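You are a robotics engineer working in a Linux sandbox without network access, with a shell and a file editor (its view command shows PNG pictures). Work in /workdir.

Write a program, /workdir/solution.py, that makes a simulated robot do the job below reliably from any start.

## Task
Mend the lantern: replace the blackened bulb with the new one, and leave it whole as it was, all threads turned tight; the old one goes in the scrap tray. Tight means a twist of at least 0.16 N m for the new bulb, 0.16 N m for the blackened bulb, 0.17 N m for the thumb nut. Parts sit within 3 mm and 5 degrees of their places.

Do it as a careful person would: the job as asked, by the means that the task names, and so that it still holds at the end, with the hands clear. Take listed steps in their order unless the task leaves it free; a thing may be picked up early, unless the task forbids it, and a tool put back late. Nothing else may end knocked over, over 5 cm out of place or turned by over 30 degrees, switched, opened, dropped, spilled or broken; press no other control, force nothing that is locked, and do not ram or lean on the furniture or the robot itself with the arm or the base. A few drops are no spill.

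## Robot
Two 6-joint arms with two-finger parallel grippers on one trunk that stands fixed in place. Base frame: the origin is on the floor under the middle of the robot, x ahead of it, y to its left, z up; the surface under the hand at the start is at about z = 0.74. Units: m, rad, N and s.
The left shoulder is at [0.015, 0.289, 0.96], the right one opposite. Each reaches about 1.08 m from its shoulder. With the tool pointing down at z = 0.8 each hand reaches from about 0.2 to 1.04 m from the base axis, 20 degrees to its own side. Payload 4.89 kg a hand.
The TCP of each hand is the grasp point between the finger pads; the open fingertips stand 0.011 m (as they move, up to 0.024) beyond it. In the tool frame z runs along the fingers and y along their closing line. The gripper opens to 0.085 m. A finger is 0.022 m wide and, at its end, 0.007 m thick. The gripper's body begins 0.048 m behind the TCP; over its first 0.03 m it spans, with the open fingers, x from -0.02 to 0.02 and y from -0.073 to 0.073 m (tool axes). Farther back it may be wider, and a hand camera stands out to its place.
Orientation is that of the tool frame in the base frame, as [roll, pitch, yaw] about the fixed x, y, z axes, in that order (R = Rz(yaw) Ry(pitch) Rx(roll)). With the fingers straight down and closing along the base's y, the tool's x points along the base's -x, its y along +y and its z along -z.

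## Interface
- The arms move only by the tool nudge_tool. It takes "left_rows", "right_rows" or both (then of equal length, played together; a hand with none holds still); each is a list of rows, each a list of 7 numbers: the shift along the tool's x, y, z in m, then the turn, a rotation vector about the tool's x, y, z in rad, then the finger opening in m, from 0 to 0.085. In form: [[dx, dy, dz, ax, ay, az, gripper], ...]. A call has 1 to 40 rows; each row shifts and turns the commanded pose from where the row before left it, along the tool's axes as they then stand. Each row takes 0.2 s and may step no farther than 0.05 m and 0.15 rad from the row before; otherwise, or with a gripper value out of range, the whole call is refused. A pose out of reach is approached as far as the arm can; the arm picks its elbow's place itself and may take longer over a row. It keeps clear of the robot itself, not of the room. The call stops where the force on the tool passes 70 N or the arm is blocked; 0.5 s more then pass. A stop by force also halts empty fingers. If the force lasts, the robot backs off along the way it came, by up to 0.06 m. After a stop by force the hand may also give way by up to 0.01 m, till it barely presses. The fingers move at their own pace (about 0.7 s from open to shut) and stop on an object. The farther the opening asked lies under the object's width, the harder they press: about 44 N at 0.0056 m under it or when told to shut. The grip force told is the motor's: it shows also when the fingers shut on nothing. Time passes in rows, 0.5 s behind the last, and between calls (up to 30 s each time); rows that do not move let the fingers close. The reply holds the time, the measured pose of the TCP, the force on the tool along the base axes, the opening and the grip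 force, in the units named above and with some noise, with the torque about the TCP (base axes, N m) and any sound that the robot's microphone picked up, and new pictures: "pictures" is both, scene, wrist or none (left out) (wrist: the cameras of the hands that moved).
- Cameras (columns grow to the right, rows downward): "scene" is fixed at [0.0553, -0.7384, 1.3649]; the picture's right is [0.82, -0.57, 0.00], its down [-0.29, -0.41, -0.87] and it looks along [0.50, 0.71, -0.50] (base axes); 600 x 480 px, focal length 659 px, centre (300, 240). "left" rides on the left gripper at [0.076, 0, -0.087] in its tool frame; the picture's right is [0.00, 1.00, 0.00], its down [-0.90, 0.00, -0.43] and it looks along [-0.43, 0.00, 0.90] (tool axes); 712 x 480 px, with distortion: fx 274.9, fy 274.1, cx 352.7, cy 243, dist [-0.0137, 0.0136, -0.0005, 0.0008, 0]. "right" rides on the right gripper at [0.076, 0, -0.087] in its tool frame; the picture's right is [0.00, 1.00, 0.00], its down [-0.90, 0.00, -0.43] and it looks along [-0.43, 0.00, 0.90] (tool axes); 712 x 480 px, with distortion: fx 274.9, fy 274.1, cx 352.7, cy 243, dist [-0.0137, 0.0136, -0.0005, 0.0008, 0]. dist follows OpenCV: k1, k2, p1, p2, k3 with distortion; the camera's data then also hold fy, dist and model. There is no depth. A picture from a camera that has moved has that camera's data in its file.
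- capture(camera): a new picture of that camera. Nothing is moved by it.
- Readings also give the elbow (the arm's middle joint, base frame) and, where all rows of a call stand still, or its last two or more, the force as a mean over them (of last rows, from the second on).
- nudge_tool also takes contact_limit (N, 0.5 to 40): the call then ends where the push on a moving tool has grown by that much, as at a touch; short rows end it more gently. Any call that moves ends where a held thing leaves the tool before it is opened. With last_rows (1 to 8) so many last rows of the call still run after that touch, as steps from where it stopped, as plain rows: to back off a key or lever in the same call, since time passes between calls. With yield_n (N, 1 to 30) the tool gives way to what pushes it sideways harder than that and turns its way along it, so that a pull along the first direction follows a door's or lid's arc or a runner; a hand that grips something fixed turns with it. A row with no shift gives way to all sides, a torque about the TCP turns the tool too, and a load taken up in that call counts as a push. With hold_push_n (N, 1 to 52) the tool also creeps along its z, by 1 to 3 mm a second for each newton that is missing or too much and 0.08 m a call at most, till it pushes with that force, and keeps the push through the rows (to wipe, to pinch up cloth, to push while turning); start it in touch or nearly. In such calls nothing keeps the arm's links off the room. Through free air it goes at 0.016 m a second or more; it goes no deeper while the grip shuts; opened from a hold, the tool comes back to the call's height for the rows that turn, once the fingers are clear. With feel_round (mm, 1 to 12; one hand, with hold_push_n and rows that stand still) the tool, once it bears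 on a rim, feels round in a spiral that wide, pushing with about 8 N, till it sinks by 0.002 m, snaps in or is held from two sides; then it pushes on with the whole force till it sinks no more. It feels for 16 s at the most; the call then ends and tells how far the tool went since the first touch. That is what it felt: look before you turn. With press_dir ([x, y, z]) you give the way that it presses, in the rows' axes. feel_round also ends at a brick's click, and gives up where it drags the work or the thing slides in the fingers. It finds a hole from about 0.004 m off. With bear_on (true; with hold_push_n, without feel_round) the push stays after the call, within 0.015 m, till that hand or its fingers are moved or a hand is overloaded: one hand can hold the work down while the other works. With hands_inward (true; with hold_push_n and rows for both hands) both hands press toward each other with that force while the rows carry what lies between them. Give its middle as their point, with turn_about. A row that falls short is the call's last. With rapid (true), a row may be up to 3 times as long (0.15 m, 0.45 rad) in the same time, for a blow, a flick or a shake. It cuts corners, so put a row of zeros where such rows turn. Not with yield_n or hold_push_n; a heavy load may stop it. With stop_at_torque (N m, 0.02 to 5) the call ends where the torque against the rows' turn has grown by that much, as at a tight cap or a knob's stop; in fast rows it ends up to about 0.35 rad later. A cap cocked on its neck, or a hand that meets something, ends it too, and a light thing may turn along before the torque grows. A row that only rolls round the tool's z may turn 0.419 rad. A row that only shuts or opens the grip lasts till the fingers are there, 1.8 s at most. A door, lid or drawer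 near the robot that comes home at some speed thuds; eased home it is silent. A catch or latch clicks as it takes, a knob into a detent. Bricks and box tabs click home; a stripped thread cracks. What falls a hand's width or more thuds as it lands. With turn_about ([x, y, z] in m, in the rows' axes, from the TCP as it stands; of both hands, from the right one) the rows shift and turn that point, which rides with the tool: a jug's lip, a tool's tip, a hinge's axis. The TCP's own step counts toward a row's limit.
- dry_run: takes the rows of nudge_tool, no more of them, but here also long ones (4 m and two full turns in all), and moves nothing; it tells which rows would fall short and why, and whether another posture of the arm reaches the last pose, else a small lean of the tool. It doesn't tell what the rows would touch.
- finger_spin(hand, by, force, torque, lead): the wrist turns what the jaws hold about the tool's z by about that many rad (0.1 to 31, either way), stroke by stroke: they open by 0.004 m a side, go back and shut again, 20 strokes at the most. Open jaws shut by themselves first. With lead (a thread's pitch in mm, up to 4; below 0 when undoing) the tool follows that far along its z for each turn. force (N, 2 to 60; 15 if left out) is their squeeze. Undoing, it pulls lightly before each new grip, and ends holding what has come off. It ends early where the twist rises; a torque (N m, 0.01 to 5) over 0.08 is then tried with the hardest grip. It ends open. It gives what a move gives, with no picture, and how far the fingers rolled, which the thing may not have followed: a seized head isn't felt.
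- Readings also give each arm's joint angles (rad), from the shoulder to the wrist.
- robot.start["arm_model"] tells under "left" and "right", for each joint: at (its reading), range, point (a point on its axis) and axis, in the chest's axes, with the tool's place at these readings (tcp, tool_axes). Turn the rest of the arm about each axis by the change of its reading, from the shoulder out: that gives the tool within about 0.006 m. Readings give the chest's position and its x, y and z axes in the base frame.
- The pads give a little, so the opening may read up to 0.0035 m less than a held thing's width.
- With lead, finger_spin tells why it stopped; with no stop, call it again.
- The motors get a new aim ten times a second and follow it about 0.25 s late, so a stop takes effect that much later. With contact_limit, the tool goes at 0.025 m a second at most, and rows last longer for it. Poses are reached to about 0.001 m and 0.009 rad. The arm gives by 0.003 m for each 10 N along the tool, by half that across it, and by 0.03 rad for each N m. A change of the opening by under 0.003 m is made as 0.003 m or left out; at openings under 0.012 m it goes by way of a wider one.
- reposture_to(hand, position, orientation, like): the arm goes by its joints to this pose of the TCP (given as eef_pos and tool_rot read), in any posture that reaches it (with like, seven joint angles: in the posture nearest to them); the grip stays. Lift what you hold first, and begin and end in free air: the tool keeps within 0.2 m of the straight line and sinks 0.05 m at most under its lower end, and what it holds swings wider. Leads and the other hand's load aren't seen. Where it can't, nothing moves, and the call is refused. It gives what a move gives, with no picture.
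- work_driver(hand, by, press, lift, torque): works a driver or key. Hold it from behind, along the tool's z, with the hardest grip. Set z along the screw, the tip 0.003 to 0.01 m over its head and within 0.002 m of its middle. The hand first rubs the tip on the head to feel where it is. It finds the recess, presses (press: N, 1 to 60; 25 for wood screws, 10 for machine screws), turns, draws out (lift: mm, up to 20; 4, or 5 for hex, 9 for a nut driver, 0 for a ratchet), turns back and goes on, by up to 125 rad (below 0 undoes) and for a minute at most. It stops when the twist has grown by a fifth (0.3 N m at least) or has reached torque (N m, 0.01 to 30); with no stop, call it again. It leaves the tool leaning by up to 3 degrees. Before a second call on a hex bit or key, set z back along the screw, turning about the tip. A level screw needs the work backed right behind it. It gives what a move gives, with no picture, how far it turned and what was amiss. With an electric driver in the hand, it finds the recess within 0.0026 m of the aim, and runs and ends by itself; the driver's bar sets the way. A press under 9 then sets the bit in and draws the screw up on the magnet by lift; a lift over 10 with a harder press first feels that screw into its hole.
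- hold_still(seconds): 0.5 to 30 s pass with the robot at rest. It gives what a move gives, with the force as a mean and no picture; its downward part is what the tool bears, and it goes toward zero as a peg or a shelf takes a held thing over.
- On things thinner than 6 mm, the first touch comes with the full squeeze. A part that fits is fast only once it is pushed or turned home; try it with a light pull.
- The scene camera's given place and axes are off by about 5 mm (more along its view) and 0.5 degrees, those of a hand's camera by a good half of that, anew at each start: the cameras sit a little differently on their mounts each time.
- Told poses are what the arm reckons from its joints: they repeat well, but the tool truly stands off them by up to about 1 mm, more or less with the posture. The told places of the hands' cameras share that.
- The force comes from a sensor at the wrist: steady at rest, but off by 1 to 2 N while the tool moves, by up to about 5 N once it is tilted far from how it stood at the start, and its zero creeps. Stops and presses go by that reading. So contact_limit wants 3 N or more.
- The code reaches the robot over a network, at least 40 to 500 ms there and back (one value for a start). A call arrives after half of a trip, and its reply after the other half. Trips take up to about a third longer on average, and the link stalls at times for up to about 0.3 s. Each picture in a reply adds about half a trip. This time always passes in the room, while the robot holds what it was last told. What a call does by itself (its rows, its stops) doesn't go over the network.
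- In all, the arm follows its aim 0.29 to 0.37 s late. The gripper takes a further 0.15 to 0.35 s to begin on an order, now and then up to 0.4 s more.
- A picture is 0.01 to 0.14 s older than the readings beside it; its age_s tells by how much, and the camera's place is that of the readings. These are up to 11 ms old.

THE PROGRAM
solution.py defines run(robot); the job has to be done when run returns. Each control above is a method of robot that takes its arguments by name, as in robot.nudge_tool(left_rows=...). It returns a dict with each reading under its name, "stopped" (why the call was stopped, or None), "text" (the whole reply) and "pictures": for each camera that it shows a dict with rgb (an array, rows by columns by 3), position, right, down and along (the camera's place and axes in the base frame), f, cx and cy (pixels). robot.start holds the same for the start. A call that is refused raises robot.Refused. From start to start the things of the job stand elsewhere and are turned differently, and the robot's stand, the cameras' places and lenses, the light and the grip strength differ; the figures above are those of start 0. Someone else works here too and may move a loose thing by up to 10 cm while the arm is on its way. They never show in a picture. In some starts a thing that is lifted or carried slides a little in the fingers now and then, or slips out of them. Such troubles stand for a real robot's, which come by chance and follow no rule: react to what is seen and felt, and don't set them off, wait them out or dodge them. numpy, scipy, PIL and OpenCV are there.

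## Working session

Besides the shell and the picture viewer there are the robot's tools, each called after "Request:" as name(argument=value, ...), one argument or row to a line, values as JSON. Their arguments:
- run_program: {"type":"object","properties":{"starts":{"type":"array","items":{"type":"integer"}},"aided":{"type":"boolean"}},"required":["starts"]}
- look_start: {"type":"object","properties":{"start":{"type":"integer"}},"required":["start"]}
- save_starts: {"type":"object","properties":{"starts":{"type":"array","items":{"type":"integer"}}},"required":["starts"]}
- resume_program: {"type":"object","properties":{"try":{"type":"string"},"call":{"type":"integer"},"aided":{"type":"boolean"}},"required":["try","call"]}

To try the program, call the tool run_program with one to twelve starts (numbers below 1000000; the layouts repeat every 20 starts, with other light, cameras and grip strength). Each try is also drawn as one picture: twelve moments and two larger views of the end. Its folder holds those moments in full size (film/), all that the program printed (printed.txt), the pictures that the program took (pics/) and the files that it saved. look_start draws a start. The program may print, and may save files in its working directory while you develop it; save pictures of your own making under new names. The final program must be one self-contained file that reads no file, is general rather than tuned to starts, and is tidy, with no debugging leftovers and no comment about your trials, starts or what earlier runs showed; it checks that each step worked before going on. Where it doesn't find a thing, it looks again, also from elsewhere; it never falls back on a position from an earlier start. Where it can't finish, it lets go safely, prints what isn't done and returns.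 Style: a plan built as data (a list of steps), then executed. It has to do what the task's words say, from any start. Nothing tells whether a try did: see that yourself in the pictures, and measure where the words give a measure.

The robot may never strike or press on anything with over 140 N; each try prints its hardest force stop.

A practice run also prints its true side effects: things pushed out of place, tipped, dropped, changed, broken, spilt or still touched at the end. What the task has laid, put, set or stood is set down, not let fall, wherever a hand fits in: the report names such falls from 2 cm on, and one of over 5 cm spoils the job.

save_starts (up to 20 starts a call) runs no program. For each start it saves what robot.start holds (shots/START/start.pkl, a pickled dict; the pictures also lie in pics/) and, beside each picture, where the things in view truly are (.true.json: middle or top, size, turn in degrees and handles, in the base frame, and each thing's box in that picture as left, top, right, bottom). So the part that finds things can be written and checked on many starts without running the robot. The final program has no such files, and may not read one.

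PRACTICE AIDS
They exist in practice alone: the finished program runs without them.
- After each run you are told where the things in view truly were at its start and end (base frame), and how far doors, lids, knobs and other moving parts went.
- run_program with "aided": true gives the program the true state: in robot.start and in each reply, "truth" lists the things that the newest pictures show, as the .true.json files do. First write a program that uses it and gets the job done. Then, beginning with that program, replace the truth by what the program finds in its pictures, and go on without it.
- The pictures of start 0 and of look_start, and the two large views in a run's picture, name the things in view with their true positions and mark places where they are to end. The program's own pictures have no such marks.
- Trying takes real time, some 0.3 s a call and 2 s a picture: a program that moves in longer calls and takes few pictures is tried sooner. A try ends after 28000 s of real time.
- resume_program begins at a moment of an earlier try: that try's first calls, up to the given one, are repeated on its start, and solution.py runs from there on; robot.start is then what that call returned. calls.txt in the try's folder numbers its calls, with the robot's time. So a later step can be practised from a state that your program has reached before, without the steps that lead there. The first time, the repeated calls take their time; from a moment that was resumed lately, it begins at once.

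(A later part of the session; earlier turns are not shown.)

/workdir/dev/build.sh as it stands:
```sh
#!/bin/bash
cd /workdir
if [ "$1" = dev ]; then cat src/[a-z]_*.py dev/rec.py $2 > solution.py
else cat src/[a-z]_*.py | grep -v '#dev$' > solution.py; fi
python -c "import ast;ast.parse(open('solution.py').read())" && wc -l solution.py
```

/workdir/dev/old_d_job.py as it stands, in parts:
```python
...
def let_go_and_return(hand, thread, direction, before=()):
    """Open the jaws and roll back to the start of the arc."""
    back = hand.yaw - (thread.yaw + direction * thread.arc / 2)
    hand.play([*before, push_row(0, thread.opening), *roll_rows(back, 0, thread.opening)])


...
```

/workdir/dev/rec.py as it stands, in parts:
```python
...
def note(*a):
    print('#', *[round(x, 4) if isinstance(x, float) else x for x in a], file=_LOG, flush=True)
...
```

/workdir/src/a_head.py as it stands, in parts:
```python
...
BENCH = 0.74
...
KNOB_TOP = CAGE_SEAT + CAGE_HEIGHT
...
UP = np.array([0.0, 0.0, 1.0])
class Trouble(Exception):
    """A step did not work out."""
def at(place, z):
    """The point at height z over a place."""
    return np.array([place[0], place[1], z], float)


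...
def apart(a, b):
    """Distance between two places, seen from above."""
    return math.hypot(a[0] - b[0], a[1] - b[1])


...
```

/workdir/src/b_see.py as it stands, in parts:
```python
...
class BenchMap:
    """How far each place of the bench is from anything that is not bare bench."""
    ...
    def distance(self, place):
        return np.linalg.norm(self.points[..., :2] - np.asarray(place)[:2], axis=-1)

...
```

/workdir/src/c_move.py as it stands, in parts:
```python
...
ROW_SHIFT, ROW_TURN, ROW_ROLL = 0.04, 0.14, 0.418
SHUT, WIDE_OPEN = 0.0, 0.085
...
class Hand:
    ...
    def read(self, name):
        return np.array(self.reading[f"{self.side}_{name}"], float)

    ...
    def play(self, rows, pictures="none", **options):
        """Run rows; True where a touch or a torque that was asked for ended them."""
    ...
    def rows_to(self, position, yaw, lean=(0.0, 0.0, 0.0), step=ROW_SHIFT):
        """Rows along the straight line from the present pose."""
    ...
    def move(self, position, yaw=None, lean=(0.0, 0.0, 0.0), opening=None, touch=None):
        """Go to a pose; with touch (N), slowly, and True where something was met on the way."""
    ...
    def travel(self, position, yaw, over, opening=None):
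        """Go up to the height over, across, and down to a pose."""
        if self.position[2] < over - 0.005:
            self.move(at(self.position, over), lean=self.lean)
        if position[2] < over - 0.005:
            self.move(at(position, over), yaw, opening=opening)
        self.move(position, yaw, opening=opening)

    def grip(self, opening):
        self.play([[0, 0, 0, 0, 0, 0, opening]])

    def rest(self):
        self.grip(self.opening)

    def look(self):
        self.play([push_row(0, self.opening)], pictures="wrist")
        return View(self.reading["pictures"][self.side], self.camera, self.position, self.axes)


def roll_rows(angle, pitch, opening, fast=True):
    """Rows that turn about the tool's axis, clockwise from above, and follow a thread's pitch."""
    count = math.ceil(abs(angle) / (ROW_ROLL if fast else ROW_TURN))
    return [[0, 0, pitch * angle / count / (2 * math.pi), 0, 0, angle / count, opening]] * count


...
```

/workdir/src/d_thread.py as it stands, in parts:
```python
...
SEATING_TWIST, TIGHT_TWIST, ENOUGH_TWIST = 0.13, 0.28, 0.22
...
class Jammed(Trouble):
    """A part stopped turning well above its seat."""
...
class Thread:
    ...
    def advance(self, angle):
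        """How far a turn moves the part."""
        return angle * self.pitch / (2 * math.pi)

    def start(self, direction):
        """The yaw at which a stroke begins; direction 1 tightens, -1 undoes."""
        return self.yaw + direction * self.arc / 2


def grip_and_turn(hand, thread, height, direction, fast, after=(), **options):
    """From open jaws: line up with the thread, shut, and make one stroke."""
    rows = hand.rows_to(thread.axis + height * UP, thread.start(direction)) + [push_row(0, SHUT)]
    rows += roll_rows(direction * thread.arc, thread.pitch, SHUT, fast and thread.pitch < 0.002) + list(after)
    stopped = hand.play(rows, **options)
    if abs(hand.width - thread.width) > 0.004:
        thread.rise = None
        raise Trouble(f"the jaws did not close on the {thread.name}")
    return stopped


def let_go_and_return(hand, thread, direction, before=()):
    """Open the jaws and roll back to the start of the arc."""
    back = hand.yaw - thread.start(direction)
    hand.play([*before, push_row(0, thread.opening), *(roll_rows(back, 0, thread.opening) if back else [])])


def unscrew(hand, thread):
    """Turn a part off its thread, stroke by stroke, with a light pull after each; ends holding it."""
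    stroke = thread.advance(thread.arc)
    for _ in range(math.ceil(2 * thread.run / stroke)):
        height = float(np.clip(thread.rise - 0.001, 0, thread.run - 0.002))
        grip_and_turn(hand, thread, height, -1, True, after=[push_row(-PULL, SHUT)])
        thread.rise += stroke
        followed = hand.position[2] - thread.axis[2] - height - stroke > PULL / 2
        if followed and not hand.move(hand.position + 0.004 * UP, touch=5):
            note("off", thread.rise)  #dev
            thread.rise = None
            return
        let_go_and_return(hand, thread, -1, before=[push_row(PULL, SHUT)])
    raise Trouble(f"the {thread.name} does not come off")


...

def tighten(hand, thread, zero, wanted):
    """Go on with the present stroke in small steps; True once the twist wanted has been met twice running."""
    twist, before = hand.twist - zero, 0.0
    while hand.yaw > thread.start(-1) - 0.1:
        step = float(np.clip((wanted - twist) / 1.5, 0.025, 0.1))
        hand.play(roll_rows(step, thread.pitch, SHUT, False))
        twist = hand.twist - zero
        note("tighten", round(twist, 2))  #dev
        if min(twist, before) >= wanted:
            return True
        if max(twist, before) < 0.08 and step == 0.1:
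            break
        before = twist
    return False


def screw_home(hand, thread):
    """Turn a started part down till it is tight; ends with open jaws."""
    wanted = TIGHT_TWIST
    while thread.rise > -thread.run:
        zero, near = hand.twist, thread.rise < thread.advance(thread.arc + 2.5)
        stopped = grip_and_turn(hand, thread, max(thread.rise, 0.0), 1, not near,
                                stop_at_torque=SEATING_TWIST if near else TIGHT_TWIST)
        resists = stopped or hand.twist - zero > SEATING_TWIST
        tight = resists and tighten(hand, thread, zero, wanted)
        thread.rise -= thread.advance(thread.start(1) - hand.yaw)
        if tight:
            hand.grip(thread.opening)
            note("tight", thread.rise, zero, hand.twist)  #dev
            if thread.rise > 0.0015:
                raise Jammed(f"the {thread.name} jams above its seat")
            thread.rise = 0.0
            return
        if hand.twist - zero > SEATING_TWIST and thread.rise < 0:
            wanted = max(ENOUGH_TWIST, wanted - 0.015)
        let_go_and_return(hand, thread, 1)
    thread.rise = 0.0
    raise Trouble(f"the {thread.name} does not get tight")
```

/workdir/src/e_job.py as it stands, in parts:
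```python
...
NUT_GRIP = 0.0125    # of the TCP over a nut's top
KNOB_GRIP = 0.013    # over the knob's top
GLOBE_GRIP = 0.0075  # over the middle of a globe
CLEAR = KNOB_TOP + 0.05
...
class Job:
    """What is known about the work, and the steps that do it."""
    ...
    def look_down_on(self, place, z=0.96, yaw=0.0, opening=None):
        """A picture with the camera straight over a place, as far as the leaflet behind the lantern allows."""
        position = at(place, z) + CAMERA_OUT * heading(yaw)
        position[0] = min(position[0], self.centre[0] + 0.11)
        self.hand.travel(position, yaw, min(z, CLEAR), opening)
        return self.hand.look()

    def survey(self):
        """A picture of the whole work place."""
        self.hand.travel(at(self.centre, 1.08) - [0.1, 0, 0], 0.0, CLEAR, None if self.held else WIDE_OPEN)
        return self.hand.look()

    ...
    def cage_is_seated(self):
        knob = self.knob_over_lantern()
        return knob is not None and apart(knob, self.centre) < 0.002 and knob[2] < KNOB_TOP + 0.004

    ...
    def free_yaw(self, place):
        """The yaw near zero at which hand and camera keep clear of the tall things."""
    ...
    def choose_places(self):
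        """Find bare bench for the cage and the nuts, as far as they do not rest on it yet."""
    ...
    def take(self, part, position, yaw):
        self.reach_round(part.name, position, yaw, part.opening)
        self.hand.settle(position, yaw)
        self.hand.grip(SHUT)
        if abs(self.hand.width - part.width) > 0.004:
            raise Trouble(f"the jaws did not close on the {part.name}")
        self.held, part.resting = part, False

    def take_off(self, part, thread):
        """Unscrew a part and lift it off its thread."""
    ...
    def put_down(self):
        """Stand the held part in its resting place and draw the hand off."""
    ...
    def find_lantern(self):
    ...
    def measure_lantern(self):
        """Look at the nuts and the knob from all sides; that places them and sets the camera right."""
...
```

Request:
run_program(
  starts=[44,45,48,49,50,51],
  aided=true,
)

```text
start 44: the program ran to its end; ended at 1036 s after 529 calls; force stops 0; side effects: none; picture: runs/013_start44/film.png
truly, at the start (base frame, m): caged glass middle [0.613, 0.04, 0.824], turned -90.0 degrees; new bulb middle [0.441, 0.047, 0.781], turned -103.0 degrees; thumb nut middle [0.613, 0.102, 0.782], turned -90.0 degrees; thumb nut middle [0.613, -0.022, 0.782], turned -90.0 degrees; blackened bulb middle [0.613, 0.04, 0.807], turned -90.0 degrees; scrap tray top [0.578, -0.13, 0.744], turned 90.0 degrees; scrap tray middle [0.578, -0.13, 0.757], turned -90.0 degrees; socket lid middle [0.722, 0.345, 0.794], turned to -0.0 degrees (shut 0.0, open 115.0); green bus bar middle [0.638, -0.255, 0.747], turned 0.0 degrees; brown mailer right inner wall middle [0.543, 0.367, 0.741], turned to 0.0 degrees (shut 90.0, open 0.0); brown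 bus bar middle [0.638, -0.295, 0.747], turned 0.0 degrees; green sample socket middle [0.718, 0.345, 0.768], turned -90.0 degrees; lantern leaflet middle [0.779, 0.055, 0.873], turned -87.0 degrees; blue bus bar middle [0.638, -0.335, 0.747], turned 0.0 degrees; brown mailer right wall top middle [0.543, 0.404, 0.741], turned to 0.0 degrees (shut 90.0, open 0.0); strip gland middle [0.578, -0.387, 0.752], turned -180.0 degrees
truly, at the end (base frame, m): caged glass middle [0.613, 0.041, 0.824], turned -90.0 degrees; new bulb middle [0.613, 0.04, 0.807], turned 118.0 degrees; thumb nut middle [0.613, 0.102, 0.782], turned -4.0 degrees; thumb nut middle [0.613, -0.022, 0.782], turned -44.0 degrees; blackened bulb middle [0.573, -0.13, 0.781], turned 73.0 degrees; scrap tray top [0.578, -0.13, 0.744], turned 90.0 degrees; bulb holder middle [0.434, 0.018, 0.75], turned -103.0 degrees; lantern leaflet middle [0.779, 0.055, 0.873], turned -87.0 degrees; strip gland middle [0.578, -0.387, 0.752], turned -180.0 degrees; terminal block middle [0.573, -0.465, 0.747], turned -90.0 degrees; scrap tray middle [0.578, -0.13, 0.757], turned -90.0 degrees; rocker switch middle [0.573, -0.52, 0.753], turned -90.0 degrees; blue bus bar middle [0.638, -0.335, 0.747], turned 0.0 degrees; strip base middle [0.668, -0.535, 0.769], turned -90.0 degrees; brown bus bar middle [0.638, -0.295, 0.747], turned 0.0 degrees; green bus bar middle [0.638, -0.255, 0.747], turned 0.0 degrees
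truly, parts that move: socket lid turns from 0 (shut) to 115 (open) degrees: -0 at the start, -0 to -0 on the way, -0 at the end; brown mailer right inner wall turns from 90 (shut) to 0 (open) degrees: 0 at the start, 0 to 0 on the way, 0 at the end; brown mailer right wall top turns from 90 (shut) to 0 (open) degrees: 0 at the start, 0 to 0 on the way, 0 at the end; brown mailer right outer wall turns from 90 (shut) to 0 (open) degrees: -0 at the start, -0 to -0 on the way, -0 at the end; brown mailer right back ear turns from 90 (shut) to 0 (open) degrees: 0 at the start, 0 to 0 on the way, 0 at the end; brown mailer right lid wing turns from 90 (shut) to 0 (open) degrees: 0 at the start, 0 to 0 on the way, 0 at the end; brown mailer right front ear turns from 90 (shut) to 0 (open) degrees: -0 at the start, -0 to -0 on the way, -0 at the end
Trying to take the left nut off: stopped in row 1 (left hand): the held thing left the tool; the commanded pose is now the measured one
The lantern is mended.

start 45: the program ran to its end; ended at 1134 s after 498 calls; force stops 0; side effects: none; picture: runs/013_start45/film.png
truly, at the start (base frame, m): caged glass middle [0.613, 0.09, 0.824], turned -90.0 degrees; new bulb middle [0.496, 0.166, 0.781], turned -125.0 degrees; thumb nut middle [0.613, 0.152, 0.782], turned -90.0 degrees; thumb nut middle [0.613, 0.028, 0.782], turned -90.0 degrees; blackened bulb middle [0.613, 0.09, 0.807], turned -90.0 degrees; scrap tray top [0.578, -0.08, 0.744], turned 90.0 degrees; socket lid middle [0.722, 0.395, 0.794], turned to -0.0 degrees (shut 0.0, open 115.0); green sample socket middle [0.718, 0.395, 0.768], turned -90.0 degrees; brown mailer right inner wall middle [0.543, 0.417, 0.741], turned to 0.0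 degrees (shut 90.0, open 0.0); bulb holder middle [0.479, 0.141, 0.75], turned -125.0 degrees; green bus bar middle [0.638, -0.205, 0.747], turned 0.0 degrees; brown mailer right wall top middle [0.543, 0.454, 0.741], turned to 0.0 degrees (shut 90.0, open 0.0); brown bus bar middle [0.638, -0.245, 0.747], turned 0.0 degrees; blue bus bar middle [0.638, -0.285, 0.747], turned 0.0 degrees; strip gland middle [0.578, -0.337, 0.752], turned -180.0 degrees; lantern leaflet middle [0.808, 0.086, 0.873], turned -89.0 degrees
truly, at the end (base frame, m): caged glass middle [0.613, 0.089, 0.824], turned -90.0 degrees; new bulb middle [0.613, 0.09, 0.807], turned 121.0 degrees; thumb nut middle [0.613, 0.152, 0.782], turned -51.0 degrees; thumb nut middle [0.613, 0.028, 0.782], turned -51.0 degrees; blackened bulb middle [0.571, -0.079, 0.781], turned 78.0 degrees; scrap tray top [0.578, -0.08, 0.744], turned 90.0 degrees; bulb holder middle [0.479, 0.141, 0.75], turned -125.0 degrees; rocker switch middle [0.573, -0.47, 0.753], turned -90.0 degrees; terminal block middle [0.573, -0.415, 0.747], turned -90.0 degrees; strip gland middle [0.578, -0.337, 0.752], turned -180.0 degrees; scrap tray middle [0.578, -0.08, 0.757], turned -90.0 degrees; lantern leaflet middle [0.808, 0.086, 0.873], turned -89.0 degrees; strip base middle [0.668, -0.485, 0.769], turned -90.0 degrees; blue bus bar middle [0.638, -0.285, 0.747], turned 0.0 degrees; brown bus bar middle [0.638, -0.245, 0.747], turned 0.0 degrees; strip hood middle [0.783, -0.485, 0.759], turned -90.0 degrees
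truly, parts that move: socket lid turns from 0 (shut) to 115 (open) degrees: -0 at the start, -0 to -0 on the way, -0 at the end; brown mailer right inner wall turns from 90 (shut) to 0 (open) degrees: 0 at the start, 0 to 0 on the way, 0 at the end; brown mailer right wall top turns from 90 (shut) to 0 (open) degrees: 0 at the start, 0 to 0 on the way, 0 at the end; brown mailer right outer wall turns from 90 (shut) to 0 (open) degrees: -0 at the start, -0 to -0 on the way, -0 at the end; brown mailer right back ear turns from 90 (shut) to 0 (open) degrees: 0 at the start, 0 to 0 on the way, 0 at the end; brown mailer right front ear turns from 90 (shut) to 0 (open) degrees: -0 at the start, -0 to -0 on the way, -0 at the end; brown mailer right lid wing turns from 90 (shut) to 0 (open) degrees: 0 at the start, 0 to 0 on the way, 0 at the end
The lantern is mended.

start 48: the program ran to its end; ended at 1053 s after 503 calls; force stops 0; side effects: none; picture: runs/013_start48/film.png
truly, at the start (base frame, m): caged glass middle [0.663, 0.09, 0.824], turned -90.0 degrees; new bulb middle [0.49, 0.072, 0.781], turned -70.0 degrees; thumb nut middle [0.663, 0.152, 0.782], turned -90.0 degrees; thumb nut middle [0.663, 0.028, 0.782], turned -90.0 degrees; blackened bulb middle [0.663, 0.09, 0.807], turned -90.0 degrees; scrap tray top [0.628, -0.08, 0.744], turned 90.0 degrees; scrap tray middle [0.628, -0.08, 0.757], turned -90.0 degrees; brown mailer right inner wall middle [0.593, 0.417, 0.741], turned to 0.0 degrees (shut 90.0, open 0.0); green bus bar middle [0.688, -0.205, 0.747], turned 0.0 degrees; brown bus bar middle [0.688, -0.245, 0.747], turned 0.0 degrees; brown mailer right wall top middle [0.593, 0.454, 0.741], turned to 0.0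 degrees (shut 90.0, open 0.0); blue bus bar middle [0.688, -0.285, 0.747], turned 0.0 degrees; socket lid middle [0.772, 0.395, 0.794], turned to -0.0 degrees (shut 0.0, open 115.0); strip gland middle [0.628, -0.337, 0.752], turned -180.0 degrees; brown mailer right outer wall middle [0.593, 0.492, 0.741], turned to -0.0 degrees (shut 90.0, open 0.0); brown mailer right front ear middle [0.506, 0.506, 0.741], turned to -0.0 degrees (shut 90.0, open 0.0)
truly, at the end (base frame, m): caged glass middle [0.663, 0.09, 0.824], turned -90.0 degrees; new bulb middle [0.663, 0.09, 0.807], turned 152.0 degrees; thumb nut middle [0.663, 0.152, 0.782], turned -7.0 degrees; thumb nut middle [0.663, 0.028, 0.782], turned -54.0 degrees; blackened bulb middle [0.624, -0.083, 0.781], turned 75.0 degrees; scrap tray top [0.628, -0.08, 0.744], turned 90.0 degrees; bulb holder middle [0.5, 0.044, 0.75], turned -70.0 degrees; scrap tray middle [0.628, -0.08, 0.757], turned -90.0 degrees; strip gland middle [0.628, -0.337, 0.752], turned -180.0 degrees; terminal block middle [0.623, -0.415, 0.747], turned -90.0 degrees; rocker switch middle [0.623, -0.47, 0.753], turned -90.0 degrees; blue bus bar middle [0.688, -0.285, 0.747], turned 0.0 degrees; brown bus bar middle [0.688, -0.245, 0.747], turned 0.0 degrees; strip base middle [0.718, -0.485, 0.769], turned -90.0 degrees; green bus bar middle [0.688, -0.205, 0.747], turned 0.0 degrees
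truly, parts that move: brown mailer right inner wall turns from 90 (shut) to 0 (open) degrees: 0 at the start, 0 to 0 on the way, 0 at the end; brown mailer right wall top turns from 90 (shut) to 0 (open) degrees: 0 at the start, 0 to 0 on the way, 0 at the end; socket lid turns from 0 (shut) to 115 (open) degrees: -0 at the start, -0 to -0 on the way, -0 at the end; brown mailer right outer wall turns from 90 (shut) to 0 (open) degrees: -0 at the start, -0 to -0 on the way, -0 at the end; brown mailer right front ear turns from 90 (shut) to 0 (open) degrees: -0 at the start, -0 to -0 on the way, -0 at the end; brown mailer right back ear turns from 90 (shut) to 0 (open) degrees: 0 at the start, 0 to 0 on the way, 0 at the end; brown mailer right lid wing turns from 90 (shut) to 0 (open) degrees: 0 at the start, 0 to 0 on the way, 0 at the end
The lantern is mended.

start 49: the program ran to its end; ended at 1137 s after 497 calls; force stops 0; side effects: none; picture: runs/013_start49/film.png
truly, at the start (base frame, m): caged glass middle [0.613, 0.04, 0.824], turned -90.0 degrees; new bulb middle [0.455, 0.095, 0.781], turned -96.0 degrees; thumb nut middle [0.613, 0.102, 0.782], turned -90.0 degrees; thumb nut middle [0.613, -0.022, 0.782], turned -90.0 degrees; blackened bulb middle [0.613, 0.04, 0.807], turned -90.0 degrees; scrap tray top [0.578, -0.13, 0.744], turned 90.0 degrees; scrap tray middle [0.578, -0.13, 0.757], turned -90.0 degrees; green bus bar middle [0.638, -0.255, 0.747], turned 0.0 degrees; brown bus bar middle [0.638, -0.295, 0.747], turned 0.0 degrees; blue bus bar middle [0.638, -0.335, 0.747], turned 0.0 degrees; strip gland middle [0.578, -0.387, 0.752], turned -180.0 degrees; socket lid middle [0.722, 0.345, 0.794], turned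 to -0.0 degrees (shut 0.0, open 115.0); brown mailer right inner wall middle [0.543, 0.367, 0.741], turned to 0.0 degrees (shut 90.0, open 0.0); brown mailer right wall top middle [0.543, 0.404, 0.741], turned to 0.0 degrees (shut 90.0, open 0.0); green sample socket middle [0.718, 0.345, 0.768], turned -90.0 degrees; brown mailer right outer wall middle [0.543, 0.442, 0.741], turned to -0.0 degrees (shut 90.0, open 0.0)
truly, at the end (base frame, m): caged glass middle [0.613, 0.041, 0.824], turned -90.0 degrees; new bulb middle [0.613, 0.04, 0.807], turned 141.0 degrees; thumb nut middle [0.613, 0.102, 0.782], turned -56.0 degrees; thumb nut middle [0.613, -0.022, 0.782], turned -50.0 degrees; blackened bulb middle [0.573, -0.13, 0.781], turned 84.0 degrees; scrap tray top [0.578, -0.13, 0.744], turned 90.0 degrees; bulb holder middle [0.452, 0.065, 0.75], turned -96.0 degrees; strip gland middle [0.578, -0.387, 0.752], turned -180.0 degrees; terminal block middle [0.573, -0.465, 0.747], turned -90.0 degrees; lantern leaflet middle [0.795, 0.067, 0.873], turned -93.0 degrees; scrap tray middle [0.578, -0.13, 0.757], turned -90.0 degrees; rocker switch middle [0.573, -0.52, 0.753], turned -90.0 degrees; blue bus bar middle [0.638, -0.335, 0.747], turned 0.0 degrees; strip base middle [0.668, -0.535, 0.769], turned -90.0 degrees; brown bus bar middle [0.638, -0.295, 0.747], turned 0.0 degrees; green bus bar middle [0.638, -0.255, 0.747], turned 0.0 degrees
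truly, parts that move: socket lid turns from 0 (shut) to 115 (open) degrees: -0 at the start, -0 to -0 on the way, -0 at the end; brown mailer right inner wall turns from 90 (shut) to 0 (open) degrees: 0 at the start, 0 to 0 on the way, 0 at the end; brown mailer right wall top turns from 90 (shut) to 0 (open) degrees: 0 at the start, 0 to 0 on the way, 0 at the end; brown mailer right outer wall turns from 90 (shut) to 0 (open) degrees: -0 at the start, -0 to -0 on the way, -0 at the end; brown mailer right back ear turns from 90 (shut) to 0 (open) degrees: 0 at the start, 0 to 0 on the way, 0 at the end; brown mailer right lid wing turns from 90 (shut) to 0 (open) degrees: 0 at the start, 0 to 0 on the way, 0 at the end; brown mailer right front ear turns from 90 (shut) to 0 (open) degrees: -0 at the start, -0 to -0 on the way, -0 at the end
The lantern is mended.

start 50: the program ran to its end; ended at 1083 s after 499 calls; force stops 0; side effects: none; picture: runs/013_start50/film.png
truly, at the start (base frame, m): caged glass middle [0.613, 0.04, 0.824], turned -90.0 degrees; new bulb middle [0.494, 0.129, 0.781], turned -103.0 degrees; thumb nut middle [0.613, 0.102, 0.782], turned -90.0 degrees; thumb nut middle [0.613, -0.022, 0.782], turned -90.0 degrees; blackened bulb middle [0.613, 0.04, 0.807], turned -90.0 degrees; scrap tray top [0.65, -0.113, 0.744], turned -89.0 degrees; brown mailer right inner wall middle [0.543, 0.367, 0.741], turned to 0.0 degrees (shut 90.0, open 0.0); socket lid middle [0.722, 0.345, 0.794], turned to -0.0 degrees (shut 0.0, open 115.0); brown mailer right wall top middle [0.543, 0.404, 0.741], turned to 0.0 degrees (shut 90.0, open 0.0); green sample socket middle [0.718, 0.345, 0.768], turned -90.0 degrees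; brown mailer right outer wall middle [0.543, 0.442, 0.741], turned to -0.0 degrees (shut 90.0, open 0.0); bulb holder middle [0.488, 0.1, 0.75], turned -103.0 degrees; brown mailer right back ear middle [0.63, 0.456, 0.741], turned to 0.0 degrees (shut 90.0, open 0.0); green bus bar middle [0.638, -0.255, 0.747], turned 0.0 degrees; brown mailer right front ear middle [0.456, 0.456, 0.741], turned to -0.0 degrees (shut 90.0, open 0.0); brown bus bar middle [0.638, -0.295, 0.747], turned 0.0 degrees
truly, at the end (base frame, m): caged glass middle [0.613, 0.041, 0.824], turned -90.0 degrees; new bulb middle [0.613, 0.04, 0.807], turned 152.0 degrees; thumb nut middle [0.613, 0.102, 0.782], turned 7.0 degrees; thumb nut middle [0.613, -0.022, 0.782], turned -60.0 degrees; blackened bulb middle [0.645, -0.113, 0.781], turned 83.0 degrees; scrap tray top [0.65, -0.113, 0.744], turned -89.0 degrees; bulb holder middle [0.488, 0.1, 0.75], turned -103.0 degrees; strip gland middle [0.578, -0.387, 0.752], turned -180.0 degrees; terminal block middle [0.573, -0.465, 0.747], turned -90.0 degrees; rocker switch middle [0.573, -0.52, 0.753], turned -90.0 degrees; scrap tray middle [0.65, -0.113, 0.757], turned 91.0 degrees; blue bus bar middle [0.638, -0.335, 0.747], turned 0.0 degrees; brown bus bar middle [0.638, -0.295, 0.747], turned 0.0 degrees; strip base middle [0.668, -0.535, 0.769], turned -90.0 degrees; green bus bar middle [0.638, -0.255, 0.747], turned 0.0 degrees; cartridge fuse middle [0.783, -0.31, 0.76], turned -90.0 degrees
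truly, parts that move: brown mailer right inner wall turns from 90 (shut) to 0 (open) degrees: 0 at the start, 0 to 0 on the way, 0 at the end; socket lid turns from 0 (shut) to 115 (open) degrees: -0 at the start, -0 to -0 on the way, -0 at the end; brown mailer right wall top turns from 90 (shut) to 0 (open) degrees: 0 at the start, 0 to 0 on the way, 0 at the end; brown mailer right outer wall turns from 90 (shut) to 0 (open) degrees: -0 at the start, -0 to -0 on the way, -0 at the end; brown mailer right back ear turns from 90 (shut) to 0 (open) degrees: 0 at the start, 0 to 0 on the way, 0 at the end; brown mailer right front ear turns from 90 (shut) to 0 (open) degrees: -0 at the start, -0 to -0 on the way, -0 at the end; brown mailer back wall turns from 90 (shut) to 0 (open) degrees: -0 at the start, -0 to -0 on the way, -0 at the end; brown mailer right lid wing turns from 90 (shut) to 0 (open) degrees: 0 at the start, 0 to 0 on the way, 0 at the end
The lantern is mended.

start 51: the program ran to its end; ended at 1050 s after 511 calls; force stops 0; side effects: none; picture: runs/013_start51/film.png
truly, at the start (base frame, m): caged glass middle [0.613, 0.04, 0.824], turned -90.0 degrees; new bulb middle [0.508, 0.131, 0.781], turned -119.0 degrees; thumb nut middle [0.613, 0.102, 0.782], turned -90.0 degrees; thumb nut middle [0.613, -0.022, 0.782], turned -90.0 degrees; blackened bulb middle [0.613, 0.04, 0.807], turned -90.0 degrees; scrap tray top [0.578, -0.13, 0.744], turned 90.0 degrees; cartridge fuse middle [0.783, -0.31, 0.76], turned -90.0 degrees; fuse block middle [0.783, -0.31, 0.747], turned -90.0 degrees; brown bus bar middle [0.638, -0.295, 0.747], turned 0.0 degrees; blue bus bar middle [0.638, -0.335, 0.747], turned 0.0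 degrees; green bus bar middle [0.638, -0.255, 0.747], turned 0.0 degrees; strip gland middle [0.578, -0.387, 0.752], turned -180.0 degrees; terminal block middle [0.573, -0.465, 0.747], turned -90.0 degrees; strip hood middle [0.783, -0.535, 0.759], turned -90.0 degrees; scrap tray middle [0.578, -0.13, 0.757], turned -90.0 degrees; strip base middle [0.668, -0.535, 0.769], turned -90.0 degrees
truly, at the end (base frame, m): caged glass middle [0.613, 0.04, 0.824], turned -90.0 degrees; new bulb middle [0.613, 0.04, 0.807], turned 115.0 degrees; thumb nut middle [0.613, 0.102, 0.782], turned -67.0 degrees; thumb nut middle [0.613, -0.022, 0.782], turned -46.0 degrees; blackened bulb middle [0.572, -0.129, 0.781], turned 84.0 degrees; scrap tray top [0.578, -0.13, 0.744], turned 90.0 degrees; bulb holder middle [0.493, 0.105, 0.75], turned -119.0 degrees; strip gland middle [0.578, -0.387, 0.752], turned -180.0 degrees; scrap tray middle [0.578, -0.13, 0.757], turned -90.0 degrees; terminal block middle [0.573, -0.465, 0.747], turned -90.0 degrees; rocker switch middle [0.573, -0.52, 0.753], turned -90.0 degrees; blue bus bar middle [0.638, -0.335, 0.747], turned 0.0 degrees; brown bus bar middle [0.638, -0.295, 0.747], turned 0.0 degrees; strip base middle [0.668, -0.535, 0.769], turned -90.0 degrees; green bus bar middle [0.638, -0.255, 0.747], turned 0.0 degrees; cartridge fuse middle [0.783, -0.31, 0.76], turned -90.0 degrees
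truly, parts that move: socket lid turns from 0 (shut) to 115 (open) degrees: -0 at the start, -0 to -0 on the way, -0 at the end; brown mailer right wall top turns from 90 (shut) to 0 (open) degrees: 0 at the start, 0 to 0 on the way, 0 at the end; brown mailer right outer wall turns from 90 (shut) to 0 (open) degrees: -0 at the start, -0 to -0 on the way, -0 at the end; brown mailer right inner wall turns from 90 (shut) to 0 (open) degrees: 0 at the start, 0 to 0 on the way, 0 at the end; brown mailer right back ear turns from 90 (shut) to 0 (open) degrees: 0 at the start, 0 to 0 on the way, 0 at the end; brown mailer right front ear turns from 90 (shut) to 0 (open) degrees: -0 at the start, -0 to -0 on the way, -0 at the end; brown mailer right lid wing turns from 90 (shut) to 0 (open) degrees: 0 at the start, 0 to 0 on the way, 0 at the end
The lantern is mended.
```

```bash
cd /workdir/runs; cat > ../dev/sum.sh <<'E'
#!/bin/bash
for d in /workdir/runs/$1_start*; do echo "== ${d##*/}"
grep -o 'SLIP.*' $d/log.txt | tr '\n' ' '; grep -h '^# \(TROUBLE\|rim\)' $d/log.txt | cut -c1-110; grep -h 'heard\|sound' $d/log.txt | cut -c1-20,90-220 | head -3
awk '/^# tighten/{t=t" "$3} /^# tight /{print "tight",$3,":",substr(t,length(t)-24); t=""}' $d/log.txt | tr '\n' ';'; echo
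[ -n "$2" ] && grep -h "^# \($2\)" $d/log.txt | cut -c3-60 | tr -s ' ' | tr '\n' ';' && echo
done
E
chmod +x ../dev/sum.sh; ../dev/sum.sh 013 'knob\|nut on\|inserted'; grep -B8 -A14 TROUBLE 013_start44/log.txt | cut -c1-200
```

```text
== 013_start44
SLIP[-0.4  0.8 17.8]->[-0.3  0.9 43.3],tilt0->0 SLIP[-0.1 -0.2 22.1]->[-0.1 -0.5 25.4],tilt0->0 # TROUBLE stopped in row 1 (left hand): the held thing left the tool; the commanded pose is now the measured o
tight 0.0 :  0.25 0.27 0.25 0.29 0.29;tight -0.0008 :  0.24 0.16 0.66 0.27 0.27;tight -0.0002 :  0.35 0.31;
knob [ 0.2852 -0.272 -2.1601];inserted [-0.0358 0.0554 8.9604];inserted [ 0.4464 -0.3086 3.9 ];knob [ 0.7065 0.3989 -3.2715];inserted [-0.1488 -0.014 6.3 ];nut on [ 0.0232 0.1081 -12.5 ];inserted [0.0241 0.4217 5.7 ];nut on [ 0.0061 -0.2602 -12.5 ];
== 013_start45
tight 0.0001 :  0.25 0.28 0.29;tight -0.0001 :  0.24 0.29 0.36;tight -0.0001 :  0.03 0.0 0.43 0.37;
knob [-0.025 0.2166 -2.4779];inserted [ 0.0657 -0.0074 9.7825];inserted [ 0.5906 -0.2583 5.1962];knob [-0.1439 -1.3694 1.4498];inserted [ 0.1427 -0.1759 5.5 ];nut on [ 0.0859 -0.1411 -12.5 ];inserted [-0.4716 0.0368 5.8 ];nut on [ 0.0827 -0.1998 -12.5 ];
== 013_start48
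SLIP[-0.1 -0.3 20.6]->[-0.1 -0.3 23.8],tilt0->0 tight 0.0001 :  0.28 0.3;tight -0.0008 :  0.16 0.15 0.89 0.32 0.31;tight -0.0001 :  0.42 0.42;
knob [ 0.0827 -0.1076 -2.2302];inserted [-0.1147 0.2452 9.36 ];inserted [ 0.0238 -0.3483 3.9 ];knob [ 0.3078 -0.0132 -2.1871];inserted [0.2671 0.0431 5.7 ];nut on [ 0.062 0.3188 -12.5 ];inserted [-0.4826 0.442 5.6 ];nut on [ -0.2089 -0.3512 -12.5 ];
== 013_start49
tight 0.0 :  0.3 0.3;tight -0.0001 :  0.27 0.33 0.27 0.34 0.36;tight -0.0002 :  0.54 0.52;
knob [ 0.3314 -0.1991 -2.5975];inserted [ 0.1771 -0.2496 9.3162];inserted [0.6088 0.5586 3.5 ];knob [-0.0759 0.463 -3.1065];inserted [ 0.3615 -0.1731 5.6 ];nut on [ 0.0961 0.3685 -12.5 ];inserted [ 0.3001 -0.3119 6.6 ];nut on [ 0.08 -0.4151 -12.5 ];
== 013_start50
tight 0.0001 :  0.17 0.2 0.25 0.28 0.28;tight -0.0001 :  0.02 0.27 0.32 0.29;tight -0.0001 :  0.48 0.44;
knob [-0.0837 0.2392 -2.5164];inserted [-0.0495 -0.1953 9.4234];inserted [ 0.1805 -0.7567 3.5 ];knob [-0.0413 0.9709 -2.4158];inserted [ 0.3346 -0.5403 5.6 ];nut on [ -0.0723 0.3273 -12.5 ];inserted [-0.0847 0.1403 5.8 ];nut on [ 0.1655 -0.0509 -12.5 ];
== 013_start51
tight -0.0001 :  0.29 0.29;tight -0.0015 : 07 0.74 0.4 0.21 0.41 0.4;tight -0.0002 :  0.37 0.33;
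knob [ 0.0012 -0.0255 -2.9413];inserted [-0.0355 -0.0948 9.7569];inserted [0.4934 0.0041 4.7 ];knob [ 0.0043 -0.1802 -1.7366];inserted [0.3788 0.1618 5.9 ];nut on [ 0.0887 0.4398 -12.5 ];inserted [-0.4641 0.2621 5.9 ];nut on [ -0.1631 -0.3879 -12.5 ];
87 t185 nud  612.3,101.6,805.7 y-0.94 F5.9,-2.6,-4.6 M-0.08,-0.04,-0.03 w0.024 g37.9  n(613,102,788,-164,0)
88 t187 nud  611.6,102.4,805.4 y-2.20 F0.1,0.4,0.6 M-0.05,0.0,-0.01 w0.0328 g0.1 
89 t189 nud  612.9,101.3,805.6 y-0.94 F1.8,-3.0,-3.7 M-0.16,-0.09,-0.05 w0.024 g37.7  n(613,102,788,-92,0)
90 t192 nud  612.4,101.7,805.7 y-2.20 F-0.3,0.2,0.3 M-0.03,-0.05,-0.02 w0.0328 g0.1  n(613,102,788,-91,0)
91 t194 nud  612.1,101.8,807.8 y-0.94 F-0.3,0.0,-0.6 M-0.01,-0.05,-0.01 w0.024 g37.8  n(613,102,790,-20,0)
92 t195 nud contact=5 612.2,101.8,811.8 y-0.94 F-0.4,-0.5,0.1 M0.08,-0.07,-0.02 w0.024 g37.8  n(613,102,794,-20,0)
# off 0.0062
93 t196 nud contact=10 612.3,101.8,831.3 y-0.94 F0.2,0.3,0.0 M-0.05,0.03,-0.02 w0.0 g30.5 STOP the held thing left the tool; the comman n(613,102,788,-18,0) SLIP[-0.4  0.8 17.8]->[-0.3  0.9 43.3],tilt
# TROUBLE stopped in row 1 (left hand): the held thing left the tool; the commanded pose is now the measured one
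94 t197 nud  612.2,101.9,831.5 y-0.94 F-0.1,0.2,0.1 M-0.02,0.0,-0.01 w0.0 g30.5 
95 t198 nud  612.2,101.9,831.5 y-0.94 F0.0,0.2,0.0 M-0.03,0.0,-0.02 w0.0 g30.8 
96 t200 nud  612.2,101.9,831.5 y-0.94 F-0.1,0.3,0.0 M-0.05,0.0,-0.02 w0.01 g0.1 
97 t202 nud contact=15 611.7,102.2,861.5 y-0.94 F0.5,0.3,-0.1 M-0.06,0.05,-0.03 w0.01 g0.0 
98 t203 nud  611.5,102.2,927.5 y-0.94 F0.0,0.2,0.3 M-0.02,-0.01,-0.03 w0.01 g0.1 
# STEP take the left nut off
99 t205 nud  689.0,102.0,959.7 y-0.00 F-0.5,0.3,0.8 M-0.06,-0.08,-0.02 w0.01 g0.0 
100 t206 nud  688.9,102.0,959.9 y-0.00 F-0.8,0.1,0.4 M-0.03,-0.11,-0.01 w0.01 g0.0 
101 t208 nud  512.1,39.2,1080.2 y-0.00 F0.4,0.6,0.8 M-0.1,0.05,-0.02 w0.0853 g0.0 
102 t209 nud  512.6,39.3,1080.1 y-0.00 F0.4,0.5,0.3 M-0.08,0.04,0.0 w0.0853 g0.0 
# places [0.5083 0.1081 0.74  ] 0.0017 [(array([0.6123, 0.1761, 0.74  ]), np.float64(0.5235987755982988)), (array([ 0.5003, -0.0359,  0.74  ]), np.float64(0.0))]
103 t213 nud  612.7,101.9,927.9 y-2.19 F-0.3,0.2,0.4 M-0.04,-0.05,0.01 w0.0335 g0.0 
104 t214 nud  611.2,101.8,832.4 y-2.19 F0.0,0.2,0.8 M-0.03,-0.02,0.01 w0.0335 g0.0 
105 t216 nud contact=6 612.5,102.0,801.1 y-2.19 F0.3,-0.1,0.0 M-0.02,0.01,0.0 w0.0335 g0.1 
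```

```bash
cd /workdir/runs && for s in 44 48 51; do echo == $s; awk '/STEP screw the left/{f=1} /STEP screw the right/{f=0} f' 013_start$s/log.txt > /tmp/l.txt; grep -B2 -m1 '# inserted' /tmp/l.txt | cut -c1-150 | head -2; grep -v '^# tighten' /tmp/l.txt | tail -34 | head -30 | awk '{printf "%s", $1; for(i=4;i<=NF;i++) if ($i ~ /^(y|M|w0|n\(|STOP)/) printf " %s",$i; printf "; "}'; echo; done
```

```text
== 44
351 t680 nud  612.7,102.5,822.7 y-0.94 F0.0,0.0,0.0 M0.0,-0.03,0.0 w0.0248 g37.6  n(613,103,803,44,2)
352 t682 nud contact=5 612.2,102.2,807.8 y-0.94 F-0.8,0.1,1.7 M-0.04,0.01,-0.03 w0.0248 g37.7 STOP the force on the tool changed by as much n(613,102,
405 y-0.94 M-0.03,-0.03,-0.01 w0.0328; 406 y-2.19 M-0.05,-0.02,0.02 w0.024 n(613,102,783,-87,0); 407 y-0.95 M-0.08,-0.06,-0.01 w0.0328; 408 y-2.20 M0.05,0.09,0.01 w0.024 n(613,102,782,-159,0); 409 y-0.94 M0.0,-0.14,-0.01 w0.0328; 410 y-2.20 M-0.05,-0.03,0.01 w0.024 n(613,102,782,128,0); 411 y-0.94 M-0.02,-0.03,-0.02 w0.0328 n(613,102,782,129,0); 412 y-2.20 M-0.09,-0.09,0.0 w0.024 n(613,102,782,56,0); 413 y-0.94 M-0.06,-0.02,0.02 w0.0328; 414 y-2.18 M0.02,-0.03,0.23 w0.0248 n(613,102,782,0,0); 415 y-2.23 M-0.1,-0.05,0.22 w0.0248; 416 y-2.28 M-0.24,0.15,0.28 w0.0248; 417 y-2.30 M-0.2,0.48,0.57 w0.0248; 418 y-0.96 M0.01,-0.05,-0.01 w0.0335; 419 y-2.18 M-0.19,-0.16,0.25 w0.0248 n(613,102,782,-1,0); 420 y-2.21 M-0.04,-0.01,0.21 w0.0248; 421 y-2.25 M0.01,0.12,0.09 w0.0248; 422 y-2.33 M-0.49,0.65,0.69 w0.0248; 423 y-0.97 M-0.11,-0.08,-0.02 w0.0335; 424 y-2.18 M-0.07,-0.06,0.26 w0.0248 n(613,102,782,-2,0); 425 y-2.21 M-0.13,-0.17,0.23 w0.0248; 426 y-2.23 M-0.16,-0.13,0.21 w0.0248; 427 y-2.27 M-0.08,-0.01,0.22 w0.0248; 428 y-2.29 M-0.01,0.07,0.14 w0.0248 n(613,102,782,-3,0); 429 y-2.33 M-0.32,0.55,0.64 w0.0248; 430 y-0.97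 M-0.01,-0.09,-0.03 w0.0328; 431 y-2.19 M-0.15,-0.11,0.3 w0.0248; 432 y-2.21 M-0.06,0.11,0.24 w0.0248; 433 y-2.24 M-0.07,-0.06,0.24 w0.0248 n(613,102,782,-4,0); 434 y-2.24 M-0.11,-0.13,-0.02 w0.0328; 
== 48
328 t679 nud  662.2,151.3,822.8 y-0.94 F-0.3,-0.2,0.5 M0.06,-0.05,-0.01 w0.0248 g34.0  n(662,152,803,39,1)
329 t681 nud contact=5 663.1,151.5,807.2 y-0.94 F-0.1,-1.0,1.9 M0.12,-0.03,0.0 w0.0248 g33.3 STOP the force on the tool changed by as much n(663,152,7
379 y-2.20 M0.08,-0.04,0.02 w0.024 n(663,152,783,53,0); 380 y-0.94 M0.09,-0.03,0.0 w0.0328; 381 y-2.20 M0.03,0.0,0.02 w0.0236 n(663,152,783,-18,0); 382 y-0.95 M0.05,-0.06,-0.01 w0.0328; 383 y-2.20 M0.05,0.14,0.01 w0.0236 n(663,152,783,-90,0); 384 y-0.94 M0.04,-0.05,-0.01 w0.0328; 385 y-2.19 M0.07,-0.08,-0.01 w0.0236 n(663,152,782,-161,0); 386 y-0.95 M0.02,-0.01,-0.02 w0.0328; 387 y-2.20 M0.1,0.05,0.01 w0.024 n(663,152,782,127,0); 388 y-0.95 M0.04,-0.06,-0.01 w0.0328; 389 y-2.19 M0.02,-0.09,-0.01 w0.024 n(663,152,782,56,0); 390 y-0.95 M0.08,-0.03,-0.02 w0.0328; 391 y-2.19 M0.06,-0.12,0.28 w0.0248 n(663,152,782,-3,0); 392 y-2.21 M0.0,-0.04,0.28 w0.0248; 393 y-2.24 M0.04,-0.17,0.25 w0.0248; 394 y-2.27 M0.06,-0.06,0.24 w0.0248; 395 y-2.29 M0.03,0.01,0.19 w0.0248; 396 y-2.33 M-0.22,0.4,0.58 w0.0248 n(663,152,782,-4,0); 397 y-0.96 M0.02,-0.05,-0.03 w0.0328; 398 y-2.19 M0.01,0.06,0.28 w0.0248; 399 y-2.22 M-0.04,-0.16,0.13 w0.0248 n(663,152,782,-5,0); 400 y-2.29 M-0.05,-0.21,0.12 w0.0248; 401 y-2.34 M-0.37,0.62,0.86 w0.0248; 402 y-0.98 M0.03,-0.12,0.01 w0.0335; 403 y-2.19 M0.1,-0.08,0.14 w0.0248 n(663,152,782,-6,0); 404 y-0.95 M0.02,-0.02,0.0 w0.0335; 405 y-2.18 M0.01,-0.01,0.32 w0.0248 n(663,152,782,-7,0); 406 y-2.21 M0.04,0.08,0.32 w0.0248; 407 y-2.23 M-0.06,0.0,0.31 w0.0248; 408 y-2.24 M0.02,-0.04,-0.01 w0.0335; 
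== 51
330 t667 nud  612.2,103.3,822.3 y-0.94 F0.7,-0.6,0.4 M0.08,0.08,0.02 w0.0236 g44.3  n(612,103,803,-19,1)
331 t668 nud contact=5 613.3,102.9,807.4 y-0.94 F0.3,-0.5,1.0 M0.07,0.05,0.03 w0.0236 g43.8 STOP the force on the tool changed by as much n(613,102,78
387 y-2.19 M0.13,0.03,0.02 w0.0239 n(613,102,782,128,0); 388 y-0.95 M0.04,0.05,0.0 w0.0328; 389 y-2.19 M0.08,0.02,0.02 w0.0239 n(613,102,782,56,0); 390 y-0.95 M-0.02,0.07,0.0 w0.0328; 391 y-2.19 M0.04,0.07,0.04 w0.0239 n(613,102,782,-16,0); 392 y-0.95 M0.06,0.07,0.0 w0.0328; 393 y-2.19 M-0.02,0.04,0.12 w0.0248 n(613,102,782,-64,0); 394 y-0.95 M0.07,0.07,0.0 w0.0331; 395 y-2.19 M0.05,0.09,0.05 w0.0248 n(613,102,782,-65,0); 396 y-0.95 M0.06,0.02,0.0 w0.0331; 397 y-2.19 M0.01,0.03,0.04 w0.0248; 398 y-0.95 M0.09,0.05,0.0 w0.0331; 399 y-2.18 M0.01,-0.06,0.16 w0.0248 n(613,102,782,-66,0); 400 y-2.27 M-0.02,0.08,0.06 w0.0245; 401 y-2.35 M-0.37,0.77,0.8 w0.0239 n(613,102,782,-65,0); 402 y-0.97 M0.07,0.05,0.0 w0.0328; 403 y-2.19 M0.01,0.05,0.13 w0.0248; 404 y-0.95 M0.07,0.02,-0.01 w0.0331; 405 y-2.19 M0.05,0.0,0.15 w0.0248 n(613,102,782,-66,0); 406 y-2.26 M0.05,0.06,0.06 w0.0245; 407 y-2.34 M-0.34,0.74,0.73 w0.0239 n(613,102,782,-65,0); 408 y-0.97 M-0.01,0.09,0.01 w0.0328 n(613,102,782,-64,0); 409 y-2.20 M0.05,0.08,0.13 w0.0248 n(613,102,782,-65,0); 410 y-0.94 M0.04,0.05,0.01 w0.0331; 411 y-1.18 M0.05,0.09,-0.06 w0.0239 STOP; 412 y-1.26 M0.08,-0.06,0.41 w0.0245; 413 y-1.29 M0.06,-0.1,0.22 w0.0245 n(613,102,782,-66,0); 414 y-1.31 M0.1,0.13,0.42 w0.0245; 415 y-1.34 M0.03,0.04,0.41 w0.0248 n(613,102,782,-67,0); 416 y-1.35 M0.09,0.1,0.0 w0.0331; 
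```

```bash
cd /workdir && python - <<'E'
p='src/d_thread.py'; s=open(p).read()
a=s.index('def tighten')
s=s[:a]+'''def tighten(hand, thread, zero, wanted):
    """Go on with the present stroke in small steps; return the greatest twist that was met twice running."""
    twist, met = 0.0, 0.0
    while met < wanted:
        step = float(np.clip((wanted - hand.twist + zero) / 1.5, 0.025, 0.08))
        if hand.yaw - step < thread.start(-1):
            break
        hand.play(roll_rows(step, thread.pitch, SHUT, False))
        met, twist = max(met, min(twist, hand.twist - zero)), hand.twist - zero
        note("tighten", round(twist, 2))  #dev
    return met


def screw_home(hand, thread):
    """Turn a started part down till it is tight; ends with open jaws.

    The strokes are fast, then slow near the seat, and go step by step once the part resists.
    Where weak jaws slip first, a little less twist has to do.
    """
    wanted, seated = TIGHT_TWIST, False
    while thread.rise > -thread.run:
        zero, near = hand.twist, thread.rise < thread.advance(thread.arc + 2.5)
        stopped = grip_and_turn(hand, thread, max(thread.rise, 0.0), 1, 0.0 if seated else thread.arc, not near,
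                                stop_at_torque=SEATING_TWIST if near else TIGHT_TWIST)
        resists = hand.twist - zero > SEATING_TWIST
        twist = tighten(hand, thread, zero, wanted) if seated or stopped else 0.0
        thread.rise -= thread.advance(thread.start(1) - hand.yaw)
        if twist >= wanted:
            hand.grip(thread.opening)
            note("tight", thread.rise, zero, hand.twist)  #dev
            if thread.rise > 0.0015:
                raise Jammed(f"the {thread.name} jams above its seat")
            thread.rise = 0.0
            return
        if seated and twist > SEATING_TWIST:
            wanted = max(ENOUGH_TWIST, wanted - 0.015)
        seated = resists or twist > SEATING_TWIST or thread.rise < -0.0003
        let_go_and_return(hand, thread, 1)
    thread.rise = 0.0
    raise Trouble(f"the {thread.name} does not get tight")
'''
s=s.replace('''def grip_and_turn(hand, thread, height, direction, fast, after=(), **options):''','''def grip_and_turn(hand, thread, height, direction, angle, fast, after=(), **options):''')
s=s.replace("roll_rows(direction * thread.arc, thread.pitch, SHUT, fast and","roll_rows(direction * angle, thread.pitch, SHUT, fast and")
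s=s.replace("grip_and_turn(hand, thread, height, -1, True,","grip_and_turn(hand, thread, height, -1, thread.arc, True,")
s=s.replace("*(roll_rows(back, 0, thread.opening) if back else [])","*roll_rows(back, 0, thread.opening)")
open(p,'w').write(s)
p='src/c_move.py'; s=open(p).read()
s=s.replace("    count = math.ceil(abs(angle) / (ROW_ROLL if fast else ROW_TURN))","    count = max(1, math.ceil(abs(angle) / (ROW_ROLL if fast else ROW_TURN)))")
open(p,'w').write(s)
p='src/e_job.py'; s=open(p).read()
s=s.replace("apart(knob, self.centre) < 0.002 and knob[2] < KNOB_TOP + 0.004","apart(knob, self.centre) < 0.003 and knob[2] < KNOB_TOP + 0.006")
open(p,'w').write(s)
E
cat > dev/x2.py <<'E'

def _near(job,name,p):
    return min([t for t in job.hand.reading['truth'] if t['name']==name and 'centre' in t],key=lambda t:apart(t['centre'],p))
def _drop(job,part,name,z,d):
    hand=job.hand; d=np.array(d)
    hand.travel(at(part.place-d,z),0.0,part.over)
    rows=hand.rows_to(at(part.place+d,z),0.0,step=0.03)
    for r in rows: r[6]=part.width+0.012
    try: hand.play(rows)
    except Trouble: pass
    job.held=None; hand.opening=part.width+0.012; hand.rest()
    job.look_down_on(part.place,0.98,opening=0.06); job.survey()
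    t=_near(job,name,part.place); note('DROP',name,z,(np.array(t['centre'])-part.place)*1000,t['yaw'],t['tilt'])
    c=np.array(t['centre'])
    if c[2]>0.7:
        job.look_down_on(c); hand.move(at(c,0.86),0.0); hand.look()
        if name=='thumb nut': hand.move(at(c,0.81),0.0); hand.look(); hand.move(at(c,0.86),0.0)
    return t
def _exp(robot):
    job=Job(robot); job.find_lantern(); job.measure_lantern(); job.choose_places(); hand=job.hand
    for nut,stud in zip(job.nuts,job.studs):
        job.take_off(nut,stud); home=nut.place.copy()
        for z in (0.80,0.84,0.84,CLEAR,CLEAR,CLEAR):
            nut.place=home
            t=_drop(job,nut,'thumb nut',z,[0.015,0,0] if z>0.82 else [0,0,0])
            if t['tilt']>10 or abs(t['centre'][2]-0.747)>0.002: break
            try: job.take(nut,np.array(t['centre'])+(0.007+NUT_GRIP)*UP,job.free_yaw(np.array(t['centre'])))
            except Trouble: break
        else: job.put_down()
        nut.place=at(t['centre'],BENCH); nut.resting=True
    job.choose_places(); cage=job.cage
    job.take(cage,at(job.centre,KNOB_TOP+KNOB_GRIP),job.turn)
    t=_drop(job,cage,'caged glass',cage.over,[0.015,0,0]); cage.place=at(t['centre'],BENCH); cage.resting=True
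    for bulb,name in ((job.old_bulb,'blackened bulb'),(job.new_bulb,'new bulb')):
        b=BenchMap(job.survey(),job.centre); sc=np.minimum(b.room,0.07)-0.1*b.distance(job.centre)-np.maximum(b.points[...,0]-job.centre[0],0)
        bulb.place=b.points.reshape(-1,3)[sc.argmax()]
        if bulb is job.old_bulb: job.take_off(bulb,job.socket)
        else:
            c=np.array(_near(job,name,job.centre)['centre']); job.take(bulb,c+(0.0145+GLOBE_GRIP)*UP,0.0)
        _drop(job,bulb,name,CLEAR if bulb is job.old_bulb else 0.865,[0.015,0,0])
    job.survey()
_run=_exp
E
dev/build.sh dev dev/x2.py; python dev/lint.py | head -3
```

```text
1251 solution.py
unused []
unused methods []
unknown attrs ['HALF', 'STEP']
```

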